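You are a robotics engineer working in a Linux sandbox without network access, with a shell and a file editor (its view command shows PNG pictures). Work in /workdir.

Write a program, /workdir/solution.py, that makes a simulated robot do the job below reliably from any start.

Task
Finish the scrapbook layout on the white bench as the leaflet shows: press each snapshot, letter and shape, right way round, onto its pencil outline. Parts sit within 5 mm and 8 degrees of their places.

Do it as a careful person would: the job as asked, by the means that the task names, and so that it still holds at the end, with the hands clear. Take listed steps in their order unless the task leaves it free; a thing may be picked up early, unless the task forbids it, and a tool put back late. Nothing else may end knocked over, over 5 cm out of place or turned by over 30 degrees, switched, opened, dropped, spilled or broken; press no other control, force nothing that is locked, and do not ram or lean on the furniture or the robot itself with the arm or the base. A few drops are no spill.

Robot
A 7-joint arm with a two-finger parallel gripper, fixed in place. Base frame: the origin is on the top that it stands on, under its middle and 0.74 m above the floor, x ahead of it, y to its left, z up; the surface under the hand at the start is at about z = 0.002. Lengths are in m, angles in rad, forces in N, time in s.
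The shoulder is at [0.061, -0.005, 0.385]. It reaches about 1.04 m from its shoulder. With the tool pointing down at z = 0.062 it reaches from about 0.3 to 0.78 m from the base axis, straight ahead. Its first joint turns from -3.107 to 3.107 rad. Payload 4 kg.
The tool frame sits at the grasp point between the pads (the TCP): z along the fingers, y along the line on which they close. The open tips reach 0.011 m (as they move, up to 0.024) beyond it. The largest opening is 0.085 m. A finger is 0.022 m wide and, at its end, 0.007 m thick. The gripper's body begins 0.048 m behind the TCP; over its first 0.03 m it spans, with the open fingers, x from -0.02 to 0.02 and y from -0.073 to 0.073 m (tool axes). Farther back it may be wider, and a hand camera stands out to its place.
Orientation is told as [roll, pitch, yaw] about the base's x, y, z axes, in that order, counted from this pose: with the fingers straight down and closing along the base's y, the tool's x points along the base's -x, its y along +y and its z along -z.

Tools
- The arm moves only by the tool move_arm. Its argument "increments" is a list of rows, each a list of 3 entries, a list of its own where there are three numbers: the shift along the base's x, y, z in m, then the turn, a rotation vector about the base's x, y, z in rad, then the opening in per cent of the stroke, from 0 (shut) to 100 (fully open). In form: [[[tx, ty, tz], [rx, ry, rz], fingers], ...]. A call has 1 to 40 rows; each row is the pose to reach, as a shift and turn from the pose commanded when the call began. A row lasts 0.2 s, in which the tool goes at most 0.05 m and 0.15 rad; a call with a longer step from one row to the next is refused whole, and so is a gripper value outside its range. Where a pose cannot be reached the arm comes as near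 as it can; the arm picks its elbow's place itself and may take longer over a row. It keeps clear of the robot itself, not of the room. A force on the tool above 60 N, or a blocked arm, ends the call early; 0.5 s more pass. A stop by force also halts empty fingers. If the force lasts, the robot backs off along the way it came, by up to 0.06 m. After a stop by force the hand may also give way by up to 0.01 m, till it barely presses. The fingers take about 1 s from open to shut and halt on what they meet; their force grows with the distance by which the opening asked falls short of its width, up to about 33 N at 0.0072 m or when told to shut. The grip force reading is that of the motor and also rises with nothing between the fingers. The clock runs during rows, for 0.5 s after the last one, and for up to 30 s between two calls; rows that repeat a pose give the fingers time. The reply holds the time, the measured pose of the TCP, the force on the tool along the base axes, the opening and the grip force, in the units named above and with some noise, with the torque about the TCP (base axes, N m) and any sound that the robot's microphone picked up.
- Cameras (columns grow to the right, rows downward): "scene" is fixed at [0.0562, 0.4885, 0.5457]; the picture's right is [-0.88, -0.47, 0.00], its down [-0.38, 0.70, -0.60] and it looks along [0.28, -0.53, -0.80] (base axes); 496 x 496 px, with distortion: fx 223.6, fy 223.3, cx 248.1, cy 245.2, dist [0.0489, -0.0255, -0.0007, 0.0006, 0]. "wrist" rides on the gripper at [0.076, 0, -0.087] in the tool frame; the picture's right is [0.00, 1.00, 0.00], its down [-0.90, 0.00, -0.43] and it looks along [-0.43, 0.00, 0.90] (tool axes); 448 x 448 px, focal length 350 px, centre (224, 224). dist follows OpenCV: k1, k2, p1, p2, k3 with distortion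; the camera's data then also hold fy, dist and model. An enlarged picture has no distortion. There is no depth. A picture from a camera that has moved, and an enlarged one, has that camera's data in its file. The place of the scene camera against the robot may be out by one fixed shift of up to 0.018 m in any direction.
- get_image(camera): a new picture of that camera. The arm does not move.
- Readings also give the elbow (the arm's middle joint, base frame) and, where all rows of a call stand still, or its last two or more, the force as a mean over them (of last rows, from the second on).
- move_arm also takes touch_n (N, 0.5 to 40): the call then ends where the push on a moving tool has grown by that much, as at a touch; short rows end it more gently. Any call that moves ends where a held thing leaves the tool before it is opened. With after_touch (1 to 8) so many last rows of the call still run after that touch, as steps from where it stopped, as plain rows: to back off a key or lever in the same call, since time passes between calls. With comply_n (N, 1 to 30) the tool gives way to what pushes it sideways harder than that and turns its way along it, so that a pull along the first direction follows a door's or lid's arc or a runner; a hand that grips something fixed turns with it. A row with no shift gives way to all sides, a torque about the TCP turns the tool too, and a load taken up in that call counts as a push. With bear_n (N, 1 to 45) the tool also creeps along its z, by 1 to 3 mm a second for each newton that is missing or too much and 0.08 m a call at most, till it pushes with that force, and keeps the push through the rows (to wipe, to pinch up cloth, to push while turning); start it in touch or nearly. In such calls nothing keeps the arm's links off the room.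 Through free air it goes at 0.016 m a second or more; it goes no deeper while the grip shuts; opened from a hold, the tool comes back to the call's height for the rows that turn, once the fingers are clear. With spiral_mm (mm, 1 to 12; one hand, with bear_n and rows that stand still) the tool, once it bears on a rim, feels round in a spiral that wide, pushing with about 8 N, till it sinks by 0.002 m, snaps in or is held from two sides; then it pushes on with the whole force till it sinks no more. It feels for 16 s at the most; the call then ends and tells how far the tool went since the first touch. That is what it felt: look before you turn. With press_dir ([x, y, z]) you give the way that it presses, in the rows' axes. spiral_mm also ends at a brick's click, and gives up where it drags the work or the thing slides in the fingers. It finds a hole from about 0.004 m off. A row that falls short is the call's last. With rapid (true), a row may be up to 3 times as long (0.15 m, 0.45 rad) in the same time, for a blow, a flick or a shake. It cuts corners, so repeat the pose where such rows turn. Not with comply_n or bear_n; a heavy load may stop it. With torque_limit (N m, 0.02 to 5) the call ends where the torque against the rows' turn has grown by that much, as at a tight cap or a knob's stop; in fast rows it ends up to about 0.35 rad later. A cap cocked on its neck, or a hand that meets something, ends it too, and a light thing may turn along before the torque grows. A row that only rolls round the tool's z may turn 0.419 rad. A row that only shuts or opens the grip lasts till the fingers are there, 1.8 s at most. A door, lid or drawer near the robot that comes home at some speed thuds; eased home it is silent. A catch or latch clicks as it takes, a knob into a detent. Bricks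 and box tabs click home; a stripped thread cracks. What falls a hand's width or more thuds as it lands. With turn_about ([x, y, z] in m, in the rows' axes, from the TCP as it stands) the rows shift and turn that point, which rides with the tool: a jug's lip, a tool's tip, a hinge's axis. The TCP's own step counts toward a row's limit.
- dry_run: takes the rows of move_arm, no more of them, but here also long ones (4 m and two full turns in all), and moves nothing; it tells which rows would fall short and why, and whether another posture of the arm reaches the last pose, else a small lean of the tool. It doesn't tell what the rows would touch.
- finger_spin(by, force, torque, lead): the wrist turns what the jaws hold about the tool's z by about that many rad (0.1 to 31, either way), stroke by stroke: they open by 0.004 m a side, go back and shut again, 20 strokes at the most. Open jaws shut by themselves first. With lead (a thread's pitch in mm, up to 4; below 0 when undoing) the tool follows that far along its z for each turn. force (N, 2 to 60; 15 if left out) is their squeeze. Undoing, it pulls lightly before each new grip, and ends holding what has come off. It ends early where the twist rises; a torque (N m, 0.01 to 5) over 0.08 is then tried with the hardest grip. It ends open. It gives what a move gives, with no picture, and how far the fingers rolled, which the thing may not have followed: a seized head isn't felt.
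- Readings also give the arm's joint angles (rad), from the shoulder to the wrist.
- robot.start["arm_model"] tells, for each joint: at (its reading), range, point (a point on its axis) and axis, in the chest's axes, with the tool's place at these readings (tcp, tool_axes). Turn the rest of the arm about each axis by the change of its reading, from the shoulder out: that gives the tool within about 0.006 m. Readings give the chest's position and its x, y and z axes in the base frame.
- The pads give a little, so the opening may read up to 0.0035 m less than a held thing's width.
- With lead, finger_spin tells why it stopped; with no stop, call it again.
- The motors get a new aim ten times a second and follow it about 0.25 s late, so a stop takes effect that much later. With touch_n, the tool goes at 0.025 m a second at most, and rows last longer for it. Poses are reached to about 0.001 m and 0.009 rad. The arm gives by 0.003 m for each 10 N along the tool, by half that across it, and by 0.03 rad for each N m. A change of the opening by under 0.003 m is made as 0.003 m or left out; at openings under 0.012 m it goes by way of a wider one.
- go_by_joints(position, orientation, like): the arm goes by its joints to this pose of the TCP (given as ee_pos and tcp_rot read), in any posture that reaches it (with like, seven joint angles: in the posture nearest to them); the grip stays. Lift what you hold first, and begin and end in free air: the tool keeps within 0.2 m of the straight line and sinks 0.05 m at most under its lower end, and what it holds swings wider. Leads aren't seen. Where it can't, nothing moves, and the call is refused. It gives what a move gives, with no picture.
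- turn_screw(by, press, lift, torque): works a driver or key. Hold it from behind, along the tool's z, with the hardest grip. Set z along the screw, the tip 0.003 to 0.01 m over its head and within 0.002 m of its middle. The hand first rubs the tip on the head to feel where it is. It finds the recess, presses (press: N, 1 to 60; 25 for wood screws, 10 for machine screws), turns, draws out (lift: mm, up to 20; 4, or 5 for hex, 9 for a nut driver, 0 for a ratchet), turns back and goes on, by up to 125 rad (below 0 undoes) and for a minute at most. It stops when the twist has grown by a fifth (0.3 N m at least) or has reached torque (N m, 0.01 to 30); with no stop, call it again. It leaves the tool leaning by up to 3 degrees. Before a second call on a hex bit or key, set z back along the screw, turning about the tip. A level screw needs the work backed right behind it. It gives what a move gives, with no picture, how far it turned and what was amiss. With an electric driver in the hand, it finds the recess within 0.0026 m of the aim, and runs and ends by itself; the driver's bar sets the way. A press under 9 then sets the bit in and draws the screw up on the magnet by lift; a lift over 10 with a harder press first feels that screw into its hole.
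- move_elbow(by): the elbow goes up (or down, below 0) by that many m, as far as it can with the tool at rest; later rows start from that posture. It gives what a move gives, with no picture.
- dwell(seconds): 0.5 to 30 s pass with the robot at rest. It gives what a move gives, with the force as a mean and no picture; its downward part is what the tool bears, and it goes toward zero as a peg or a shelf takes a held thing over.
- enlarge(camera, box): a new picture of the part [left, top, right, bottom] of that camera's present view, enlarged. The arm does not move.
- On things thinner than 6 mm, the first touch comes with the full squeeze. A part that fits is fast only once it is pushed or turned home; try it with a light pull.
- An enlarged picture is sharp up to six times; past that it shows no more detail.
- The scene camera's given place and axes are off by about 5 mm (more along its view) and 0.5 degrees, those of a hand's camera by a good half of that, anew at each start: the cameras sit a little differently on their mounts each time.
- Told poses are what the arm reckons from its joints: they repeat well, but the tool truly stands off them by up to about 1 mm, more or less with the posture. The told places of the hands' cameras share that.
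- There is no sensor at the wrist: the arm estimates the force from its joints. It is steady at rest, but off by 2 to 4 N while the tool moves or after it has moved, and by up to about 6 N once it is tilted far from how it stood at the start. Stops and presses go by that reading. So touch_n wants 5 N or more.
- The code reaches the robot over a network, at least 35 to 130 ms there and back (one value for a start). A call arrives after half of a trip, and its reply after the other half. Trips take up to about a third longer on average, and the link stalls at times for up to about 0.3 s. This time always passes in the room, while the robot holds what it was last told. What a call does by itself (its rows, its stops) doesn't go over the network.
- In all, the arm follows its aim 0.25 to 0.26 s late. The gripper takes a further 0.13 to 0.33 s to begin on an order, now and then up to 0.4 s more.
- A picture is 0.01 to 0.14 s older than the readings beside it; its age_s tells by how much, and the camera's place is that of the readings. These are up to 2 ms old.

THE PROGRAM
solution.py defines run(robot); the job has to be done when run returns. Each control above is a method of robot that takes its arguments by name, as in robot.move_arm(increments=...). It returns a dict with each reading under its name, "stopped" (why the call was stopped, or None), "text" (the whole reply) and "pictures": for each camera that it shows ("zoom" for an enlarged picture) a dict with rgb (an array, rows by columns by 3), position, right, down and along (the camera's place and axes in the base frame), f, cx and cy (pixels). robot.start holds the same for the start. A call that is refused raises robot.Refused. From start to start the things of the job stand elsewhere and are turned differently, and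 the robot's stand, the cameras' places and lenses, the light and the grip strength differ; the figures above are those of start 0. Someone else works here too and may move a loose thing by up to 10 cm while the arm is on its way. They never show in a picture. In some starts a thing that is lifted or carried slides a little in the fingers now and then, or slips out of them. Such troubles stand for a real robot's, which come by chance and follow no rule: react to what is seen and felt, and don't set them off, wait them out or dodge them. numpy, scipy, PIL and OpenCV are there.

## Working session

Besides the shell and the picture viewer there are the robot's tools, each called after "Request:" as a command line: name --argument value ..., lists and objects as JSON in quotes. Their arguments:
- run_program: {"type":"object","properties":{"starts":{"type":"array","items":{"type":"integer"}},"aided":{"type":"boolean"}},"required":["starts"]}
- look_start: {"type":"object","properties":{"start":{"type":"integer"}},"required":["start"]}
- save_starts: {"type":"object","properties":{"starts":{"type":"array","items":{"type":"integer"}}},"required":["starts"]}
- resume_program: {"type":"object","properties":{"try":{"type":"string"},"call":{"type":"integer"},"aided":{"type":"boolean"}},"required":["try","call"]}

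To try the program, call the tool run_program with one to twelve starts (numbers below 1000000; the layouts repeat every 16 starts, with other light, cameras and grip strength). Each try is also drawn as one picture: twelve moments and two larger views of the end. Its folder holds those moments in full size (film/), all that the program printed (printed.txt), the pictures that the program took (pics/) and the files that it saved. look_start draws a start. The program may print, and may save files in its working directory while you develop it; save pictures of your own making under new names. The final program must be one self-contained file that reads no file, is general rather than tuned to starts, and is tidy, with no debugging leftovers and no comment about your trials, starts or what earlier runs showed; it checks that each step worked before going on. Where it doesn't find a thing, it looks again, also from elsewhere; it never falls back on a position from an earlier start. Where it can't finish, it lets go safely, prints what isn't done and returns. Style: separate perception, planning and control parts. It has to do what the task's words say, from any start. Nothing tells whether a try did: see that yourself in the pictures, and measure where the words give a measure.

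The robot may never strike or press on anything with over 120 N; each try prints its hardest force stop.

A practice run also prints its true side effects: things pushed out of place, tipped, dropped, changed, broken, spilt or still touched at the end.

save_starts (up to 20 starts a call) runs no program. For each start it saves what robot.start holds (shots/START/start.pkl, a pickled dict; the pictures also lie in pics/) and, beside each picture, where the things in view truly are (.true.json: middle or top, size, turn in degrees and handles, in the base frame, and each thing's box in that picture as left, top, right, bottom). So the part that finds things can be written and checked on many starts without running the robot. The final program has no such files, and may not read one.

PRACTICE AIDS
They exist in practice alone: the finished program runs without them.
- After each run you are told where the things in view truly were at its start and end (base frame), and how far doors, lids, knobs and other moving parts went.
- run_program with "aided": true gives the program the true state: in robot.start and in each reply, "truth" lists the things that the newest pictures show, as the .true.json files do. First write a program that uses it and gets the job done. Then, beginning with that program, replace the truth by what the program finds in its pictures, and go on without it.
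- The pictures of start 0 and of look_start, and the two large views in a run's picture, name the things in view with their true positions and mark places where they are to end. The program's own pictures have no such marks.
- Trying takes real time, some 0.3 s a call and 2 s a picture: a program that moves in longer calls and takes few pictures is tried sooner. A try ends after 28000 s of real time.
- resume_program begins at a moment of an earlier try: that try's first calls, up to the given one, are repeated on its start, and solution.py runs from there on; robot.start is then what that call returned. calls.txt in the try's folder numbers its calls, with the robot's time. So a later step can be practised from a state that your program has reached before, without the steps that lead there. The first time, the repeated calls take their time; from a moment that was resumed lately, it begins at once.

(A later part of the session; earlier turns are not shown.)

```bash
cd /workdir && cat src/a_shapes.py src/b_perception.py
```

```text
"""Finish the scrapbook layout: lay and press each part onto its pencil outline.

The file has five parts: what the things look like, perception, planning, control, and the job.
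Lengths are in m and angles in rad, except where a drawing is given in mm.

A flat thing's pose is [x, y, z, yaw]: the middle of its face, and the direction of its u axis
(to the right as one reads it; v is up).  The hand's pose is [x, y, z, yaw, lean]: the TCP, a turn
about the vertical, and a lean about the closing axis that raises the camera's side.
"""
import itertools
from collections import namedtuple
from dataclasses import dataclass, field, replace

import cv2
import numpy as np
from scipy.ndimage import gaussian_filter1d, map_coordinates
from scipy.optimize import least_squares
from scipy.spatial.transform import Rotation

MM = 0.001
TURN = 2 * np.pi


class Setback(Exception):
    """A step did not work; the message says what was seen or felt."""


class Obstacle(Setback):
    """The hand met something that was not known to be there."""


def wrapped(angle, period=TURN):
    return (angle + period / 2) % period - period / 2


def turned(points, angle):
    c, s = np.cos(angle), np.sin(angle)
    return np.asarray(points, float) @ np.array([[c, s], [-s, c]])


def to_base(pose, points):
    """Points (u, v) on a flat thing, as (x, y, z) in the base frame."""
    xy = turned(points, pose[3]) + pose[:2]
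    return np.concatenate([xy, np.full(xy.shape[:-1] + (1,), pose[2])], axis=-1)


def to_local(pose, points):
    """Points in the base frame, as (u, v) on a flat thing."""
    return turned(np.asarray(points)[..., :2] - pose[:2], -pose[3])


def raised(pose, height):
    result = np.array(pose, float)
    result[2] += height
    return result


# ======================================================================================
# What the things look like
# ======================================================================================

def polygon(text):
    return MM * np.array([point.split(",") for point in text.split()], float)


def box(left, bottom, right, top):
    return MM * np.array([[left, bottom], [right, bottom], [right, top], [left, top]], float)


def oval(width, height):
    angles = np.linspace(0, TURN, 40, endpoint=False)
    return MM / 2 * np.column_stack([width * np.cos(angles), height * np.sin(angles)])


def petals(radius):
    """Six round petals of this radius (mm), one of them pointing up."""
    angles = np.linspace(0, TURN, 96, endpoint=False)
    aside = wrapped(angles - TURN / 4, TURN / 6)
    reach = 14.5 * np.cos(aside) + np.sqrt(radius ** 2 - (14.5 * np.sin(aside)) ** 2)
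    return MM * reach[:, None] * np.column_stack([np.cos(angles), np.sin(angles)])


def mirrored(right_half):
    return np.vstack([right_half, right_half[-2:0:-1] * [-1, 1]])


def hull(points, margin):
    """The convex hull of the points, grown by a margin (mm)."""
    cloud = (points[:, None] + oval(2 * margin, 2 * margin)).reshape(-1, 2) / MM
    ring = cv2.approxPolyDP(cv2.convexHull(cloud.astype(np.float32)), 0.1, True)
    return MM * ring[:, 0].astype(float)


def border_points(rings, spacing):
    """Points along the borders of an area (its outer ring, then its holes), and normals out of it."""
    points, normals = [], []
    for index, ring in enumerate(rings):
        anticlockwise = cv2.contourArea((ring / MM).astype(np.float32), oriented=True) > 0
        sign = 1 if anticlockwise == (index == 0) else -1
        for start, side in zip(ring, np.roll(ring, -1, axis=0) - ring):
            length = np.linalg.norm(side)
            count = max(1, round(length / spacing))
            points += [start + side * (k + 0.5) / count for k in range(count)]
            normals += [sign * np.array([side[1], -side[0]]) / length] * count
    return np.array(points), np.array(normals)


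# A tint turns a colour picture into a grey one in which the wanted colour is bright.
def tint(red, green, blue):
    return lambda rgb: rgb @ np.array([red, green, blue], np.float32)


def whiteness(rgb):
    return rgb.min(axis=-1)


YELLOW, RED, BLUE, GREEN = tint(0.5, 0.5, -1), tint(1, -1, 0), tint(-1, 0, 1), tint(0, 1, -1)
LIGHT, DARK = tint(0.5, 0.4, 0.1), tint(-0.5, -0.4, -0.1)

# Within `region`, the area `bright` stands out in the tint.  Both are lists of rings.
Patch = namedtuple("Patch", "tint bright region")
# Places where the tint drops along the normal or, for a drawn line, peaks.
Edges = namedtuple("Edges", "tint points normals is_line")
# The fingers close through `centre`, along the direction `angle`, on this width.
Grip = namedtuple("Grip", "angle centre width penalty")


@dataclass(eq=False)
class Figure:
    """A flat thing as the cameras see it."""
    name: str
    patches: list
    edges: list
    symmetry: int = 1

    @property
    def radius(self):
        return max(np.linalg.norm(ring, axis=1).max() for p in self.patches for ring in p.region)


@dataclass(eq=False)
class Part(Figure):
    place: np.ndarray = None      # the middle of its pencil outline on the sheet
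    outline: np.ndarray = None    # that outline, about its middle
    rim: np.ndarray = None        # the part's own footprint
    thickness: float = 0.006
    grips: list = field(default_factory=list)


def squashed(part, grip, width):
    """A part as it looks when the fingers have squeezed it to a width."""
    along = turned([1, 0], grip.angle)
    scale = np.eye(2) - max(1 - width / grip.width, 0) * np.outer(along, along)
    patches = [Patch(p.tint, *([ring @ scale for ring in rings] for rings in (p.bright, p.region)))
               for p in part.patches]
    return replace(part, patches=patches, edges=[e._replace(points=e.points @ scale) for e in part.edges])


def edges_of(colour, rings, spacing=1.2 * MM, is_line=False):
    return Edges(colour, *border_points(rings, spacing), is_line)


def grip(degrees, u, v, width, penalty=0.0):
    return Grip(np.radians(degrees), MM * np.array([u, v]), MM * width, penalty)


def snapshot(name, colour, u):
    """A photo with a white border, wide at the bottom, in a coloured frame."""
    frame, border, photo = box(-28, -41, 28, 41), box(-23, -35, 23, 35), box(-21.5, -26.2, 21.5, 33.5)
    patches = [Patch(colour, [frame, border], [frame, photo]), Patch(whiteness, [border, photo], [frame])]
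    return Part(f"{name} snapshot", patches, [edges_of(whiteness, [border], 2 * MM)],
                place=MM * np.array([u, 0]), outline=box(-29, -42, 29, 42), rim=frame,
                grips=[grip(0, 0, 0, 56), grip(0, 0, 18, 56, 0.5), grip(0, 0, -18, 56, 0.5)])


def letter(name, place, grip_u, grip_v, *glyph, symmetry=1):
    """A yellow glyph on a dark foam base.  Taken by its top and bottom, it fits between neighbours."""
    base = hull(glyph[0], 2)
    width = np.ptp(base[:, 0]) / MM
    return Part(f"letter {name}", [Patch(YELLOW, list(glyph), [base])], [edges_of(YELLOW, glyph)], symmetry,
                place=MM * np.array(place), outline=hull(glyph[0], 3), rim=base, thickness=0.007,
                grips=[grip(90, grip_u, 0, 40), grip(0, 0, grip_v, width, 1.0)])


def shape(name, colour, place, rings, outline, grips, symmetry=1):
    return Part(name, [Patch(colour, rings, [hull(rings[0], 3)])], [edges_of(colour, rings[:1])], symmetry,
                place=MM * np.array(place), outline=outline, rim=rings[0], thickness=0.0065, grips=grips)


SNAPSHOTS = [snapshot("green", GREEN, 88), snapshot("pink", RED, 0), snapshot("teal", BLUE, -88)]

TITLE = [
    letter("P", (11.4, 106.7), -5, 6,
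           polygon("-13.4,18 -13.4,9.2 -10.4,9.2 -10.4,-9.2 -13.4,-9.2 -13.4,-18 1.5,-18 1.5,-9.2 -1.1,-9.2 "
                   "-1.1,-5.9 5.7,-5.1 8.1,-4.1 10.6,-2.1 12.1,0.2 13.3,4.1 13.5,7.8 12.7,11.1 9.7,15.1 "
                   "5,17.6 2.3,18"),
           polygon("-1.1,9.1 1.6,9 3.3,7.9 3.8,5.5 2.9,3.9 0.8,3.1 -1.1,3.1")),
    letter("O", (-28.3, 106.7), 0, 0, oval(29, 36), oval(11.8, 17.2), symmetry=2),
    letter("R", (-68.3, 106.7), -4, -5,
           polygon("-14.4,18 -14.4,9.2 -11.5,9.2 -11.5,-9.2 -14.4,-9.2 -14.4,-18 0.1,-18 0.1,-9.2 -2.4,-9.2 "
                   "-2.4,-4.8 0.5,-5.1 1.8,-6.5 3.7,-18 14.4,-18 14.4,-8.8 11.7,-8.8 10.6,-3.8 9.4,-1.5 "
                   "12.2,2.6 12.9,6.1 12.4,10.7 10.6,14.2 8.1,16.4 4.3,17.9"),
           polygon("-2.4,9.1 0.8,9.1 2.5,8.5 3.4,7.2 3.1,5.1 1,4 -2.4,4")),
    letter("C", (-108.3, 106.7), 0.5, -1,
           polygon("-0.4,18 -3.5,17.3 -6.3,16 -10.8,11.9 -12.4,9.2 -13.8,5.5 -14.5,-1.4 -12.9,-8 -11.1,-11.5 "
                   "-9.3,-13.7 -6.6,-15.8 -4,-17.1 -1.2,-17.8 1.7,-18 6.3,-16.8 9.9,-14.4 13,-10.4 14.4,-6.1 "
                   "6.2,-3.5 4.8,-6.2 2.8,-8 0,-8.5 -1.7,-8 -3.9,-5.9 -5.2,-3 -5.6,0.6 -4.9,4 -2.8,7.2 "
                   "-1.4,8.2 0.6,8.6 3.5,7.8 6,4.9 13.4,4.9 13.4,14.8 8.5,14.8 4.8,17.3")),
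]

SUBTITLE = [
    letter("N", (108.3, -106.7), 0, 10,
           polygon("-14.4,18 -14.4,9.2 -12.2,9.2 -12.2,-9.2 -14.4,-9.2 -14.4,-18 -2.2,-18 -2.2,-9.2 -4.4,-9.2 "
                   "-4.4,-0.4 4.7,-18 12.3,-18 12.3,9.2 14.4,9.2 14.4,18 2.2,18 2.2,9.2 4.4,9.2 4.4,0.4 -4.7,18")),
    letter("U", (68.3, -106.7), 0, 12,
           polygon("-14.4,18 -14.4,9.2 -11.9,9.2 -11.8,-5.3 -11,-8.9 -9.6,-12.1 -6.7,-15.6 -3.2,-17.5 0.7,-18 "
                   "5.5,-16.6 9.4,-13 11.6,-7.7 12.2,-3.7 12.2,9.2 14.4,9.2 14.4,18 0.9,18 0.9,9.2 3.8,9.2 "
                   "3.9,-3.5 3,-7.2 1.8,-8.1 -0.4,-8.3 -2.4,-7.1 -3.4,-3.8 -3.4,9.2 -0.9,9.2 -0.9,18")),
    letter("F", (28.4, -106.7), -4, 9,
           polygon("-12.4,18 -12.4,8.5 -9.5,8.5 -9.5,-9.2 -12.4,-9.2 -12.4,-18 2.4,-18 2.4,-9.2 -0.6,-9.2 "
                   "-0.6,-4.9 5.4,-4.9 5.4,4 12.4,4 12.4,18"),
           box(-0.6, 4.5, 3.6, 8.4)),
]

SHAPES = [
    shape("flower", BLUE, (-89.6, -106.7), [petals(7.5), oval(12, 12)], petals(8.2),
          [grip(0, 0, 0, 40), grip(60, 0, 0, 40, 0.4), grip(120, 0, 0, 40, 0.4)], symmetry=6),
    shape("heart", RED, (99.4, 104.3),
          [mirrored(polygon("0,-15.3 2.3,-12.8 4.1,-11.2 13.6,-4.4 17.8,-0.7 19.6,1.2 21.3,4.1 21.9,7.1 21.3,9.9 "
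                            "20,12 16.7,14.1 13.6,15.1 10.1,15.3 6.7,14.7 4.2,13.7 1.7,12 0,10.2"))],
          mirrored(polygon("0,-16.1 2.4,-13.9 6.3,-10.5 14.2,-4.9 17.6,-2 19.9,0.4 21.7,3.2 22.7,7 22.1,9.9 "
                           "20.2,12.8 17.5,14.6 13.9,15.8 9.6,15.9 6,15.3 3.4,14 0,11.5")),
          [grip(0, 0, 7, 44), grip(90, 0, 0, 30.6, 0.6)]),
]

STEPS = [SNAPSHOTS, TITLE, SUBTITLE, SHAPES]    # steps 2 to 5 of the leaflet; step 1 is the sheet
PARTS = [part for step in STEPS for part in step]
LETTERS = TITLE + SUBTITLE


def layout_sheet():
    """Dark paper with a light band across it and a white card, on a teal mat."""
    paper, band, card = box(-152.4, -152.4, 152.4, 152.4), box(-152.4, -66, 152.4, 66), box(-56.6, -129, -0.6, -85)
    with_mat = box(-180, -152.4, 180, 152.4)
    patches = [Patch(LIGHT, [band, card], [with_mat]), Patch(RED, [paper], [with_mat])]
    edges = [edges_of(LIGHT, [band], 6 * MM), edges_of(LIGHT, [card], 3 * MM)]
    edges += [edges_of(DARK if part in SNAPSHOTS else LIGHT, [part.outline + part.place], 4 * MM, is_line=True)
              for part in PARTS]
    return Figure("layout sheet", patches, edges)


SHEET = layout_sheet()


# ======================================================================================
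# Perception
# ======================================================================================

Sighting = namedtuple("Sighting", "pose likeness edge_share")
Trace = namedtuple("Trace", "view points normals pixels tried")


def camera_axes(picture):
    return Rotation.from_matrix(np.column_stack([picture["right"], picture["down"], picture["along"]])).as_matrix()


class View:
    """A picture with its camera, which sits at `mount` (a shift and a turn) from the point `anchor`."""

    def __init__(self, picture, anchor, mount=np.zeros(6)):
        self.rgb = picture["rgb"].astype(np.float32)
        self.told_axes = camera_axes(picture)
        self.anchor = np.array(anchor, float)
        self.focal = np.array([picture["f"], picture.get("fy", picture["f"])])
        self.middle = np.array([picture["cx"], picture["cy"]]) - 0.5
        self.radial = picture.get("dist", (0, 0))[:2]
        self.set_mount(mount)

    def set_mount(self, mount):
        self.position = self.anchor + self.told_axes @ mount[:3]
        self.axes = self.told_axes @ Rotation.from_rotvec(mount[3:]).as_matrix()

    def project(self, points):
        """The pixels (column, row) of points; those far out of view land off the picture."""
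        local = (points - self.position) @ self.axes
        plane = local[..., :2] / np.maximum(local[..., 2:], MM)
        square = np.minimum((plane ** 2).sum(axis=-1, keepdims=True), 2.5)
        plane = plane * (1 + self.radial[0] * square + self.radial[1] * square ** 2)
        return np.clip(plane * self.focal + self.middle, -1e4, 1e4)

    def ground(self, pixels, height):
        """Where the rays of pixels meet a level plane (for pictures without distortion)."""
        rays = np.column_stack([(pixels - self.middle) / self.focal, np.ones(len(pixels))]) @ self.axes.T
        return self.position + rays * (height - self.position[2]) / rays[:, 2:]

    def holds(self, pixels):
        return ((pixels >= 1) & (pixels <= np.array(self.rgb.shape[1::-1]) - 2)).all(axis=-1)

    def pixel_size(self, point):
        return np.linalg.norm(point[:3] - self.position) / self.focal[0]

    def from_above(self, pose, half, cell):
        """The plane round a pose as if seen from straight above, and which cells the picture covers."""
        ticks = cell * np.arange(-round(half / cell), round(half / cell) + 1)
        pixels = self.project(to_base(pose, np.dstack(np.meshgrid(ticks, ticks)))).astype(np.float32)
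        smooth = cv2.GaussianBlur(self.rgb, (0, 0), max(0.4, 0.4 * cell / self.pixel_size(pose)))
        return cv2.remap(smooth, pixels, None, cv2.INTER_LINEAR, borderMode=cv2.BORDER_REPLICATE), self.holds(pixels)


def stencil(rings, angle, half, cell):
    """An area, turned by an angle, drawn on the grid of `View.from_above`."""
    fine, size = 4, 2 * round(half / cell) + 1
    canvas = np.zeros((fine * size, fine * size), np.uint8)
    rings = [np.round(16 * (fine * (turned(ring, angle) / cell + size / 2) - 0.5)).astype(np.int32) for ring in rings]
    cv2.fillPoly(canvas, rings, 255, shift=4)
    return cv2.resize(canvas, (size, size), interpolation=cv2.INTER_AREA).astype(np.float32) / 255


def correlation(grey, patch, angle, half, cell):
    """How well a patch matches a tinted plan at each cell.  Faint matches count for less."""
    weight = stencil(patch.region, angle, half, cell)
    weight /= weight.sum()
    pattern = cv2.GaussianBlur(stencil(patch.bright, angle, half, cell), (0, 0), 0.7)
    pattern -= (weight * pattern).sum()
    pattern /= np.sqrt((weight * pattern ** 2).sum())
    spread = cv2.filter2D(grey * grey, -1, weight) - cv2.filter2D(grey, -1, weight) ** 2
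    return cv2.filter2D(grey, -1, weight * pattern) / np.sqrt(np.maximum(spread, 0) + 8.0 ** 2)


def search(view, figure, centre, span, cell, count=3):
    """The likeliest poses of a figure within `span` of a point, as (score, pose), the best first."""
    radius = figure.radius
    frame = np.append(centre[:3], 0.0)
    plan, covered = view.from_above(frame, span + radius, cell)
    greys = [patch.tint(plan) for patch in figure.patches]
    period = TURN / figure.symmetry
    steps = 2 * int(np.ceil(period * radius / (5 * max(cell, MM))))
    best, best_angle = np.full(covered.shape, -1.0), np.zeros(covered.shape)
    for angle in period * np.arange(steps) / steps:
        score = np.mean([correlation(grey, patch, angle, radius, cell)
                         for grey, patch in zip(greys, figure.patches)], axis=0)
        best_angle[score > best] = angle
        best = np.maximum(best, score)
    rows, columns = cell * (np.indices(best.shape) - len(best) // 2)
    best[~covered | (np.maximum(abs(rows), abs(columns)) > span)] = -1
    found = []
    for _ in range(count):
        peak = np.unravel_index(best.argmax(), best.shape)
        found.append((best[peak], frame + [columns[peak], rows[peak], 0, best_angle[peak]]))
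        best[np.hypot(rows - rows[peak], columns - columns[peak]) < radius / 2] = -1
    return found


def likeness(view, figure, pose, cell):
    """How well the picture matches a figure at just this pose; 1 is perfect."""
    plan, _ = view.from_above(pose, figure.radius, cell)
    middle = len(plan) // 2
    return np.mean([correlation(patch.tint(plan), patch, 0.0, figure.radius, cell)[middle, middle]
                    for patch in figure.patches])


def trace(view, edges, pose, reach):
    """Look across each edge of a model, within `reach`, for where the picture has it."""
    blur = max(view.pixel_size(pose), reach / 8)
    step = blur / 2
    offsets = step * np.arange(-np.ceil(reach / step) - 4, np.ceil(reach / step) + 5)
    pixels = view.project(to_base(pose, edges.points[:, None] + offsets[:, None] * edges.normals[:, None]))
    tried = view.holds(pixels).all(axis=1)
    grey = cv2.GaussianBlur(edges.tint(view.rgb), (0, 0), 0.7)
    profiles = map_coordinates(grey, [pixels[..., 1], pixels[..., 0]], order=1, mode="nearest")
    response = -gaussian_filter1d(profiles, 2.0, axis=1, order=2 if edges.is_line else 1, mode="nearest")
    index = (response * (1 - 0.5 * (offsets / reach) ** 2) * (abs(offsets) <= reach))[:, 1:-1].argmax(axis=1) + 1
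    before, peak, after = (response[np.arange(len(index)), index + k] for k in (-1, 0, 1))
    found = tried & (peak >= np.maximum(before, after) * 0.97) & (peak > max(0.3, 0.2 * np.percentile(peak, 75)))
    shift = offsets[index] + step * np.clip((after - before) / (2 * (2 * peak - before - after) + 1e-6), -1, 1)
    seen = view.project(to_base(pose, edges.points + shift[:, None] * edges.normals))
    return Trace(view, edges.points[found], edges.normals[found], seen[found], tried.sum())


def misfit(traces, pose):
    """How far each traced edge lies from the model's, along its normal."""
    return np.concatenate([((to_local(pose, t.view.ground(t.pixels, pose[2])) - t.points) * t.normals).sum(axis=1)
                           for t in traces])


def edge_share(traces, pose, tolerance):
    return (abs(misfit(traces, pose)) < tolerance).sum() / max(1, sum(t.tried for t in traces))


def fit(view, figure, pose, reaches, height_known=False):
    """Refine a pose until the figure's edges lie on the picture's; also the share of them that do."""
    height = pose[2]

    def pose_of(values):
        return np.array([values[0], values[1], height if height_known else values[2], values[3]])

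    def residuals(values):
        return np.append(misfit(traces, pose_of(values)) / (reach / 5), (values[2] - height) / 0.01)

    for reach in reaches:
        traces = [trace(view, edges, pose, reach) for edges in figure.edges]
        if sum(len(t.points) for t in traces) < 12:
            return pose, 0.0
        pose = pose_of(least_squares(residuals, pose, loss="cauchy", x_scale=[MM, MM, MM, 0.02]).x)
    return pose, edge_share(traces, pose, max(0.5 * MM, view.pixel_size(pose)))


def best_sighting(view, part, guess, span, levels):
    """The best fit of a part near a guess.  Of poses that look the same, it is the one nearest the guess."""
    _, rough = search(view, part, guess, span, part.radius / 25, count=1)[0]
    sightings = []
    for flip in (0, np.pi) if part.symmetry == 1 else (0,):
        pose, share = fit(view, part, rough + [0, 0, 0, flip], (3 * MM, 1.5 * MM, 0.8 * MM))
        if levels:
            face = min((level + part.thickness for level in levels), key=lambda height: abs(height - pose[2]))
            pose[:3] = view.ground(view.project(pose[None, :3]), face)[0]
            pose, share = fit(view, part, pose, (1.5 * MM, 0.8 * MM), height_known=True)
        pose[3] = guess[3] + wrapped(pose[3] - guess[3], TURN / part.symmetry)
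        sightings.append(Sighting(pose, likeness(view, part, pose, 0.5 * MM), share))
    return max(sightings, key=lambda s: s.likeness + 0.005 * np.cos(s.pose[3] - guess[3]))


def measure_part(view, part, guess, span, levels):
    """The part's exact pose near a guess, or None if it is not there.

    Its foot is taken to rest on the likeliest of the heights `levels`, if any are given.
    """
    seen = best_sighting(view, part, guess, span, levels)
    if seen.likeness < 0.65 or seen.edge_share < 0.6 or abs(seen.pose[2] - guess[2]) > 0.02:
        return None
    if part in LETTERS and seen.likeness < 0.92:
        rivals = (best_sighting(view, other, seen.pose, 5 * MM, levels) for other in LETTERS if other is not part)
        if any(rival.likeness > seen.likeness for rival in rivals):
            return None
    return seen.pose


def measure_sheet(view, guess, span):
    """The sheet's pose near a guess, or None if its band and outlines are not to be seen there."""
    _, rough = search(view, SHEET, guess, span, 4 * MM, count=1)[0]
    fits = [fit(view, SHEET, rough + [0, 0, 0, flip], (10 * MM, 4 * MM, 2 * MM)) for flip in (0, np.pi)]
    pose, share = max(fits, key=lambda result: result[1])
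    return pose if share > 0.55 else None


def calibrate(views, sheet, mount):
    """The sheet's pose and the hand camera's true mount, from pictures taken from several sides.

    The sheet's height is kept.  The share of its edges that then agree is given too.
    """
    traces = []
    for view in views:
        own, _ = fit(view, SHEET, sheet, (10 * MM, 4 * MM, 2 * MM))
        traces += [trace(view, edges, own, 1.5 * MM) for edges in SHEET.edges]
    guess = np.append(sheet, mount)
    doubt = np.array([0.1, 0.1, 0.01 * MM, 1.0] + [4 * MM] * 3 + [0.01] * 3)

    def residuals(values):
        for view in views:
            view.set_mount(values[4:])
        return np.append(misfit(traces, values[:4]) / MM, (values - guess) / doubt)

    values = least_squares(residuals, guess, loss="soft_l1", x_scale=MM).x
    residuals(values)
    return values[:4], values[4:], edge_share(traces, values[:4], MM)
```

```bash
cd /workdir && cat src/c_planning.py src/d_control.py
```

```text
# ======================================================================================
# Planning
# ======================================================================================

STROKE = 0.085                                  # the gripper's largest opening
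FINGER_WIDTH, FINGER_THICKNESS = 22 * MM, 8 * MM
FINGER_GAP = 6 * MM                             # between an open finger and the part
TIP_DEPTH = 2 * MM                              # of the fingertips under the foot of a part that lies high
CARRY_HEIGHT = 28 * MM                          # of a carried part's foot over the sheet
SWING_HEIGHT = 40 * MM                          # of the fingertips over the sheet, where the arm goes by its joints
CLOSE_LOOK = 0.055                              # how far the hand backs off from a part to see it
LEANS = (0.0, 0.1, 0.2, 0.3, 0.4, 0.5, 0.6, 0.7, 0.8, -0.1, -0.2, -0.3)

# In the tool frame: the camera, its line of sight, the wrist's centre, and balls that enclose the hand.
CAMERA, SIGHT, WRIST = np.array([0.076, 0, -0.087]), np.array([-0.43, 0, 0.903]), np.array([0, 0, -0.31])
HAND_BALLS = np.array([[0, side * 0.03, 0.01, 0.016] for side in (-1, 1)]
                      + [[0, side * 0.048, depth, 0.02] for side in (-1, 1) for depth in (-0.045, -0.075)]
                      + [[0.082, side * 0.033, -0.098, 0.022] for side in (-1, 0, 1)]
                      + [[0, 0, depth, 0.048] for depth in (-0.11, -0.17, -0.24, -0.31)])

# A way to hold a part: the hand's yaw is the part's plus `twist`, and the fingertips are `tip` over its foot.
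Hold = namedtuple("Hold", "grip twist lean tip")
# A way to move a part: the hold, and the whole turns that the hand adds on the way.
Plan = namedtuple("Plan", "hold extra_turn")


def lifted(hand, height):
    return hand + np.array([0, 0, height, 0, 0])


def on_hand(hands, points):
    """Points of the tool frame in the base frame; an array (hands..., points, 3)."""
    x, y, z, yaw, lean = np.moveaxis(np.asarray(hands)[..., None], -2, 0)
    a, b, c = (np.atleast_2d(points) * [-1, 1, -1]).T
    ahead, up = a * np.cos(lean) + c * np.sin(lean), c * np.cos(lean) - a * np.sin(lean)
    return np.stack([x + ahead * np.cos(yaw) - b * np.sin(yaw), y + ahead * np.sin(yaw) + b * np.cos(yaw), z + up], -1)


def hand_with(tool_point, point, yaw, lean):
    """The hand's pose that puts a point of the tool frame on a point of the base frame."""
    return np.append(point[:3] - on_hand(np.array([0, 0, 0, yaw, lean]), tool_point)[0], [yaw, lean])


def backed_off(hand, distance):
    return np.append(on_hand(hand, [0, 0, -distance])[0], hand[3:])


def lowest_corner(opening, lean):
    """The fingertips' lowest point in the tool frame.  They swing forward on their links as they shut."""
    link, hinge = 0.0572, 0.006
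    swing = np.sqrt(link ** 2 - (opening / 2 - hinge) ** 2) - np.sqrt(link ** 2 - (STROKE / 2 - hinge) ** 2)
    return np.array([-np.sign(lean) * FINGER_WIDTH / 2, 0, 0.0113 + swing])


def gripping(part, pose, hold):
    """The hand's pose that holds a part, with the middle of the pads' contact on the grip's centre."""
    yaw, slope = pose[3] + hold.twist, np.tan(max(abs(hold.lean), 0.01))
    corner_to_middle = np.sign(hold.lean) * np.clip((5 * MM - hold.tip) / 3 * (1 / slope - slope), 0, FINGER_WIDTH / 2)
    corner = to_base(raised(pose, hold.tip - part.thickness), hold.grip.centre)
    corner[:2] += turned([corner_to_middle, 0], yaw)
    return hand_with(lowest_corner(hold.grip.width, hold.lean), corner, yaw, hold.lean)


def poking(point, yaw, lean):
    """The hand's pose whose shut fingertips just touch a point."""
    return hand_with(lowest_corner(0, lean), point, yaw, lean)


def aligned(hand, held, goal):
    """The hand's pose that brings a held part over its goal, at the same height."""
    turn = wrapped(goal[3] - held[3])
    return np.concatenate([goal[:2] + turned(hand[:2] - held[:2], turn), hand[2:] + [0, turn, 0]])


def is_near(pose, goal, limits):
    """Whether a flat thing is within limits of a goal: sideways, in height, and in its turn."""
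    errors = np.linalg.norm((pose - goal)[:2]), abs(pose[2] - goal[2]), abs(wrapped(pose[3] - goal[3]))
    return np.less(errors, limits).all()


def outline_pose(sheet, part):
    """The pose of a part that lies on its outline."""
    return np.append(to_base(raised(sheet, part.thickness), part.place), sheet[3])


def ending(pose, goal, plan):
    """The goal, with its yaw counted on from the part's present one as the plan turns it."""
    return np.append(goal[:3], pose[3] + wrapped(goal[3] - pose[3]) + plan.extra_turn)


def wrist_roll(hands, shoulder):
    """Roughly the angle of the arm's last joint."""
    x, y, _ = np.moveaxis(on_hand(hands, WRIST)[..., 0, :] - shoulder, -1, 0)
    return hands[..., 3] + np.pi - np.arctan2(y, x)


def finger_room(pose, grip, level, obstacles):
    """How far the open fingers stay from the obstacles (points x, y, top) that rise above a level."""
    along, across = abs(turned(to_local(pose, obstacles[obstacles[:, 2] > level]) - grip.centre, -grip.angle)).T
    half = (FINGER_GAP + FINGER_THICKNESS) / 2
    return np.maximum(abs(along - grip.width / 2 - half) - half, across - FINGER_WIDTH / 2).min(initial=1.0)


class Linkage:
    """The arm's joints, from the model that the robot gives of itself."""

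    def __init__(self, start):
        model, chest = start["arm_model"], np.array(start["chest position"])
        self.at, self.limits = np.array(model["at"]), np.array(model["range"]).T
        self.points, self.axes = chest + model["point"], np.array(model["axis"])
        self.tcp, self.tool_axes = chest + model["tcp"], np.transpose(model["tool_axes"])
        self.shoulder = self.points[1]

    def tool(self, postures):
        """The TCP's places and the tool's rotations for rows of joint angles."""
        place, rotation = self.tcp, Rotation.from_matrix(self.tool_axes)
        for joint in reversed(range(len(self.at))):
            turn = Rotation.from_rotvec((postures[:, joint, None] - self.at[joint]) * self.axes[joint])
            place, rotation = turn.apply(place - self.points[joint]) + self.points[joint], turn * rotation
        return place, rotation

    def posture(self, hand):
        """Joint angles for a hand pose, with the elbow high and the forearm little twisted."""
        wanted = Rotation.from_euler("ZY", [hand[3], hand[4] + np.pi])

        def residuals(angles):
            place, rotation = self.tool(angles[None])
            return np.concatenate([5 * (place[0] - hand[:3]), (rotation * wanted.inv()).as_rotvec()[0],
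                                   [0.02 * angles[2], 0.01 * angles[4]]])

        roll = wrist_roll(hand, self.shoulder)
        lower, upper = self.limits[0] + 0.02, self.limits[1] - 0.02
        guess = np.clip([hand[3] + np.pi - roll, 0.7, 0, 2.0, 0, 0.45, roll], lower + 0.01, upper - 0.01)
        return least_squares(residuals, guess, bounds=(lower, upper), xtol=1e-4).x


class Bench:
    """What is known of the bench: the sheet, where each part was last seen, and the room for the hand."""

    def __init__(self, linkage):
        self.linkage, self.shoulder = linkage, linkage.shoulder
        self.sheet = None
        self.poses = {}
        self.risers, self.riser_top = [], None

    def goal(self, part):
        return outline_pose(self.sheet, part)

    def in_front_of_leaflet(self, point):
        u, v = to_local(self.sheet, point)
        return v < 0.215 or abs(u) > 0.4

    def floor(self, point):
        """The height of the bare sheet, mat or bench top at a point."""
        if self.sheet is None:
            return 0.0
        u, v = abs(to_local(self.sheet, point))
        return self.sheet[2] - (0 if max(u, v) < 0.1524 else MM if u < 0.41 and v < 0.165 else 4 * MM)

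    def levels(self, point):
        """The heights at which a part can rest near a point, once they are known."""
        return [] if self.riser_top is None else [self.floor(point), self.riser_top]

    def note_risers(self):
        """Parts that lie high at first rest on small blocks, which stay behind."""
        feet = {part: raised(pose, -part.thickness) for part, pose in self.poses.items()}
        feet = {part: foot for part, foot in feet.items() if foot[2] > self.sheet[2] + 3 * MM}
        self.riser_top = np.median([foot[2] for foot in feet.values()] or [self.sheet[2] + 7 * MM])
        for part, foot in feet.items():
            right, top = 0.55 * part.rim.max(axis=0) / MM
            block = border_points([box(-right, -top, right, top)], 3 * MM)[0]
            self.risers.append(to_base(raised(foot, self.riser_top - foot[2]), block))

    def obstacles(self, but):
        """Points (x, y, top) round everything on the bench but one part."""
        bracket = border_points([box(153, 125, 159, 159)], 3 * MM)[0]
        brackets = np.vstack([leg * [u, v] for leg in (bracket, bracket[:, ::-1]) for u in (-1, 1) for v in (-1, 1)])
        parts = [to_base(pose, border_points([part.rim], 3 * MM)[0])
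                 for part, pose in self.poses.items() if part is not but]
        return np.vstack([to_base(raised(self.sheet, 5 * MM), brackets), *self.risers, *parts])

    def parts_on_outline(self, part):
        """The other parts that lie on a part's outline."""
        ring = (hull(part.rim, 0.5) / MM).astype(np.float32)

        def covers(other):
            rim = to_local(self.goal(part), to_base(self.poses[other], hull(other.rim, 0.5))) / MM
            return cv2.intersectConvexConvex(ring, rim.astype(np.float32))[0] > 0
        return [other for other in self.poses if other is not part and covers(other)]

    def intrusion(self, centres):
        """By how much (m) the hand enters the things around the bench, with its balls at these centres."""
        x, y, z = np.moveaxis(centres, -1, 0)
        depths = [np.minimum.reduce([0.13 - x, y + 0.12, 0.24 - y, 0.10 - z])]          # the robot's stand
        if self.sheet is not None:
            (u, v), height = np.moveaxis(to_local(self.sheet, centres), -1, 0), z - self.sheet[2]
            leaflet = np.minimum.reduce([0.89 * (v - 0.16) - 0.45 * height, 0.28 - height, 0.32 - abs(u)])
            depths += [leaflet, v - 0.37, u - 0.53]                                     # and the two walls
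        return np.maximum((depths + HAND_BALLS[:, 3]).max(axis=-1), 0).sum(axis=0)

    def strain(self, hands):
        """By how much (m) hand poses break the arm's limits or enter the things around; 0 if they are fine."""
        span = np.linalg.norm(on_hand(hands, WRIST)[..., 0, :] - self.shoulder, axis=-1)
        breaches = [0.252 - span, span - 0.70, 0.1 * (abs(wrist_roll(hands, self.shoulder)) - 3.0)]
        return np.maximum(breaches, 0).sum(axis=0) + self.intrusion(on_hand(hands, HAND_BALLS[:, :3]))

    def effort(self, hands, now):
        """A cost for hand poses: breaches, a wound-up wrist, and the turn from the present pose."""
        wound = np.maximum(abs(wrist_roll(hands, self.shoulder)) - 1.8, 0)
        return 1000 * self.strain(hands) + 0.6 * wound ** 2 + 0.06 * abs(hands[..., 3] - now[3])

    def route(self, start, end):
        """Hand poses from one to another: a straight line, bowed outward or upward where it has to be."""
        share = np.linspace(0, 1, 31)[:, None]
        line = start + share * (end - start)
        outward = on_hand(line[len(line) // 2], WRIST)[0, :2] - self.shoulder[:2]
        bows = np.array([[*(out * outward / np.linalg.norm(outward)), up, 0, 0]
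                         for out in 0.02 * np.arange(-6, 13) for up in (0, 0.02, 0.04, 0.08, 0.12, 0.2)])
        paths = line + np.sin(np.pi * share) * bows[:, None]
        costs = 1000 * self.strain(paths).mean(axis=1) + np.linalg.norm(bows * [1, 1, 3, 0, 0], axis=1)
        return paths[costs.argmin()]

    def swing_strain(self, first, last):
        """The strain on a straight way in joint space: it is to keep clear, high, and near the straight line."""
        places, rotations = self.linkage.tool(np.linspace(first, last, 40))
        centres = places[:, None] + HAND_BALLS[:, :3] @ rotations.as_matrix().transpose(0, 2, 1)
        breaches = [self.floor(places[0]) + 0.8 * SWING_HEIGHT - (centres[..., 2] - HAND_BALLS[:, 3]).min(axis=1),
                    min(places[0, 2], places[-1, 2]) - 0.04 - places[:, 2],
                    np.linalg.norm(places - np.linspace(places[0], places[-1], 40), axis=1) - 0.17]
        return (np.maximum(breaches, 0).sum(axis=0) + self.intrusion(centres)).max()

    def swings(self, posture, start, end):
        """Postures that take the empty hand from one pose to another, by way of high places where need be."""
        last = self.linkage.posture(end)
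        if self.swing_strain(posture, last) == 0:
            return [last]
        hub = np.array([0.4, 0.1, 0.3]) if self.sheet is None else raised(self.sheet, 0.2)[:3]
        stops = [self.linkage.posture(hand) for hand in (lifted(start, 0.07), np.append(hub, [start[3], 0]),
                                                         np.append(hub, [end[3], 0]), lifted(end, 0.07))]

        def cost(way):
            legs = list(zip([posture] + way, way))
            return sum(1000 * self.swing_strain(*leg) + abs(leg[1] - leg[0]).max() + 0.3 for leg in legs)
        return min((list(by) + [last] for count in range(5) for by in itertools.combinations(stops, count)), key=cost)

    def viewpoint(self, point, distance, now, unlike=()):
        """A hand pose that sees a point steeply from a distance, from another side than the yaws `unlike`."""
        hands = np.array([hand_with(CAMERA + distance * SIGHT, point, yaw, lean)
                          for yaw in np.arange(-9, 3, 0.2) for lean in LEANS])
        costs = self.effort(hands, now) + 2 * (hands[:, 4] - 0.3) ** 2
        for yaw in unlike:
            costs += 5 * (abs(wrapped(hands[:, 3] - yaw)) < 1.3)
        return hands[costs.argmin()]

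    def touch_pose(self, point, now):
        """A hand pose that touches a point with the shut fingertips, leaning as little as may be."""
        hands = np.array([poking(point, yaw, lean) for yaw in now[3] + np.arange(-30, 31) / 5 for lean in LEANS])
        costs = self.effort(hands, now) + 1000 * self.strain(lifted(hands, 0.025))
        costs += np.maximum(hands[:, 4], -3 * hands[:, 4]) + 0.5 * abs(hands[:, 3] - now[3])
        return hands[costs.argmin()]

    def carrying(self, part, pose, hold):
        """The hand's pose that holds a part over a pose, at the height for carrying."""
        level = max(self.sheet[2] + CARRY_HEIGHT + part.thickness, pose[2] + 0.012)
        return gripping(part, raised(pose, level - pose[2]), hold)

    def tip_and_room(self, part, grip, goal):
        """How low the fingertips can take a part, and the room that they then have there and at the goal."""
        pose, obstacles = self.poses[part], self.obstacles(but=part)
        foot = pose[2] - part.thickness
        at_goal = finger_room(goal, grip, goal[2] - part.thickness + MM, obstacles)
        tips = np.maximum([-TIP_DEPTH, MM], self.floor(pose) + 0.4 * MM - foot)
        rooms = [min(finger_room(pose, grip, foot + tip - 0.3 * MM, obstacles), at_goal, 3 * MM) for tip in tips]
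        return tips[np.argmax(rooms)], max(rooms)

    def plans(self, part, goal, now, failed=()):
        """The ways to move a part to a goal that the arm can reach and the fingers have room for, best first."""
        pose, ranked = self.poses[part], []
        for grip in part.grips:
            tip, room = self.tip_and_room(part, grip, goal)
            crowding = min(1.5 - room / (2 * MM), 6)
            twists = wrapped(pose[3] + grip.angle - np.pi / 2) - pose[3] + np.pi * np.arange(-3, 2)
            for twist, lean, extra_turn in itertools.product(twists, LEANS, (0, -TURN, TURN)):
                plan = Plan(Hold(grip, twist, lean, tip), extra_turn)
                hands = [hand for end in (pose, ending(pose, goal, plan))
                         for hand in (gripping(part, end, plan.hold), self.carrying(part, end, plan.hold))]
                hands = np.array(hands + [backed_off(hands[0], CLOSE_LOOK)])
                if self.strain(hands).max() < 2 * MM:
                    cost = grip.penalty + crowding + max(lean, -3 * lean) + self.effort(hands, now).max()
                    cost += sum(0.2 + 0.5 * (hold.lean == lean) for hold in failed
                                if hold.grip is grip and abs(hold.twist - twist) < 0.1)
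                    ranked.append((cost + 0.2 * abs(extra_turn), plan))
        return [plan for _, plan in sorted(ranked, key=lambda entry: entry[0])]

    def whole_path(self, part, goal, plan):
        """The hand's way from taking a part to setting it down."""
        ends = self.poses[part], ending(self.poses[part], goal, plan)
        low = [gripping(part, end, plan.hold) for end in ends]
        return np.vstack([low[0], self.route(*[self.carrying(part, end, plan.hold) for end in ends]), low[1]])

    def free_spots(self, part):
        """Upright poses for a part on the mat beside the sheet, clear of everything, the nearest first."""
        obstacles = self.obstacles(but=part)
        spots = [np.append(to_base(raised(self.sheet, part.thickness - MM), [side * u, v]), self.sheet[3])
                 for side in (-1, 1) for u in np.arange(0.20, 0.37, 0.02) for v in np.arange(-0.12, 0.11, 0.02)]
        room = [np.linalg.norm(obstacles[:, :2] - spot[:2], axis=1).min() - part.radius for spot in spots]
        ranked = sorted(zip(room, spots), key=lambda entry: np.linalg.norm((entry[1] - self.poses[part])[:2])
                        - 30 * min(entry[0], 12 * MM))
        return [spot for space, spot in ranked if space > 0]


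# ======================================================================================
# Control
# ======================================================================================

class Arm:
    """Moves the hand along paths and works the fingers.  `hand` is the pose that was last commanded."""

    ROW_TURN = 0.11
    ROWS_PER_CALL = 24          # so that no call turns by half a turn

    def __init__(self, robot):
        self.robot = robot
        self.reading = robot.start
        self.linkage = Linkage(robot.start)
        self.opening = STROKE
        self.hand, self.roll = self.measured()

    def measured(self):
        """The hand's pose, its yaw counted as the last joint is wound, and its stray roll."""
        roll, lean, yaw = self.reading["tcp_rot"]
        hand = np.array([*self.reading["ee_pos"], yaw, lean])
        hand[3] += TURN * np.round((self.posture[6] - wrist_roll(hand, self.linkage.shoulder)) / TURN)
        return hand, roll

    @property
    def posture(self):
        return np.array(self.reading["joint angles"])

    @property
    def upward_force(self):
        return self.reading["ft_force"][2]

    @property
    def width(self):
        return self.reading["gripper_width"]

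    @property
    def is_gripping(self):
        return self.reading["grasp_force"] > 0.7 and self.width > 0.015

    def _rows(self, hands):
        now = Rotation.from_euler("ZYX", [*self.hand[3:], self.roll])
        return [[(hand[:3] - self.hand[:3]).tolist(),
                 (Rotation.from_euler("ZY", hand[3:]) * now.inv()).as_rotvec().tolist(),
                 100 * self.opening / STROKE] for hand in hands]

    def _spaced(self, path, step):
        """Poses along a path from the present one, a row apart."""
        path = np.vstack([self.hand, path])
        legs = np.diff(path, axis=0)
        lengths = np.maximum(np.linalg.norm(legs[:, :3], axis=1) / step,
                             np.linalg.norm(legs[:, 3:], axis=1) / self.ROW_TURN)
        marks = np.append(0, np.cumsum(lengths + 1e-9))
        stops = np.linspace(0, marks[-1], int(np.ceil(marks[-1])) + 1)[1:]
        return np.column_stack([np.interp(stops, marks, column) for column in path.T])

    def _send(self, hands, **options):
        """Run one call; tell why it ended early, if it did."""
        try:
            self.reading = self.robot.move_arm(increments=self._rows(hands), **options)
        except self.robot.Refused as refusal:
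            raise Setback(f"a move was refused: {refusal}") from refusal
        measured, roll = self.measured()
        error = measured - hands[-1]
        error[3] = wrapped(error[3])
        trouble = self.reading["stopped"]
        if not trouble and (np.linalg.norm(error[:3]) > 6 * MM or abs(error[3:]).max() > 0.05):
            trouble = "the arm fell short of its pose"
        trust = 1.0 if trouble else 0.3
        self.hand, self.roll = hands[-1] + trust * error, trust * roll
        return trouble

    def follow(self, path, step=0.035, opening=None):
        """Move along a path of hand poses, and settle at its end."""
        self.opening = self.opening if opening is None else min(opening, STROKE)
        hands = self._spaced(path, step)
        hands = np.vstack([hands, hands[-1]])
        for chunk in np.array_split(hands, np.ceil(len(hands) / self.ROWS_PER_CALL)):
            trouble = self._send(chunk)
            if trouble:
                raise Setback(trouble)

    def swing(self, postures):
        """Go by the joints through postures, as far as the robot takes them."""
        places, rotations = self.linkage.tool(np.array(postures))
        turns = (rotations * Rotation.from_euler("Y", np.pi)).as_euler("xyz")
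        for posture, place, turn in zip(postures, places, turns):
            try:
                self.reading = self.robot.go_by_joints(position=place.tolist(), orientation=turn.tolist(),
                                                       like=posture.tolist())
            except self.robot.Refused:
                return
            self.hand, self.roll = self.measured()
            if self.reading["stopped"]:
                raise Setback(self.reading["stopped"])

    def feel_towards(self, hand, force):
        """Move slowly toward a pose; True if a touch of this force ended the move."""
        return bool(self._send(self._spaced([hand], 3 * MM), touch_n=force))

    def stay(self, rows=3):
        self._send(np.tile(self.hand, (rows, 1)))

    def set_fingers(self, opening):
        """Open or close the fingers, and wait until they stand still."""
        self.opening = float(np.clip(opening, 0, STROKE))
        for _ in range(3):
            self.stay()
            if abs(self.width - self.opening) < 2.5 * MM or (self.is_gripping and self.width > self.opening):
                return

    def can_follow(self, path):
        """Whether the arm reaches every pose of a path; nothing moves."""
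        hands = self._spaced(path, 0.04)
        hands = hands[np.unique(np.linspace(0, len(hands) - 1, 40).round().astype(int))]
        try:
            return "every row is in reach" in self.robot.dry_run(increments=self._rows(hands))["text"]
        except self.robot.Refused:
            return False


class Cameras:
    """Takes pictures.  The hand camera's place is reckoned from the TCP, so that it agrees with the fingers."""

    def __init__(self, robot, arm):
        self.robot, self.arm = robot, arm
        picture = robot.start["pictures"]["wrist"]
        lever = camera_axes(picture).T @ (picture["position"] - np.array(robot.start["ee_pos"]))
        self.mount = np.append(lever, np.zeros(3))

    def scene(self):
        picture = self.robot.get_image(camera="scene")["pictures"]["scene"]
        return View(picture, picture["position"])

    def hand(self):
        picture = self.robot.get_image(camera="wrist")["pictures"]["wrist"]
        return View(picture, self.arm.reading["ee_pos"], self.mount)

    def enlarged(self, view, point, radius):
        """A new, enlarged picture of a point in the hand camera's present view."""
        size = min(view.rgb.shape[:2])
        half = int(np.clip(radius / view.pixel_size(point), size / 12, size / 2))
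        column, row = np.clip(view.project(point[:3]), half, size - half).astype(int).tolist()
        reply = self.robot.enlarge(camera="wrist", box=[column - half, row - half, column + half, row + half])
        return View(reply["pictures"]["zoom"], view.anchor, self.mount)
```

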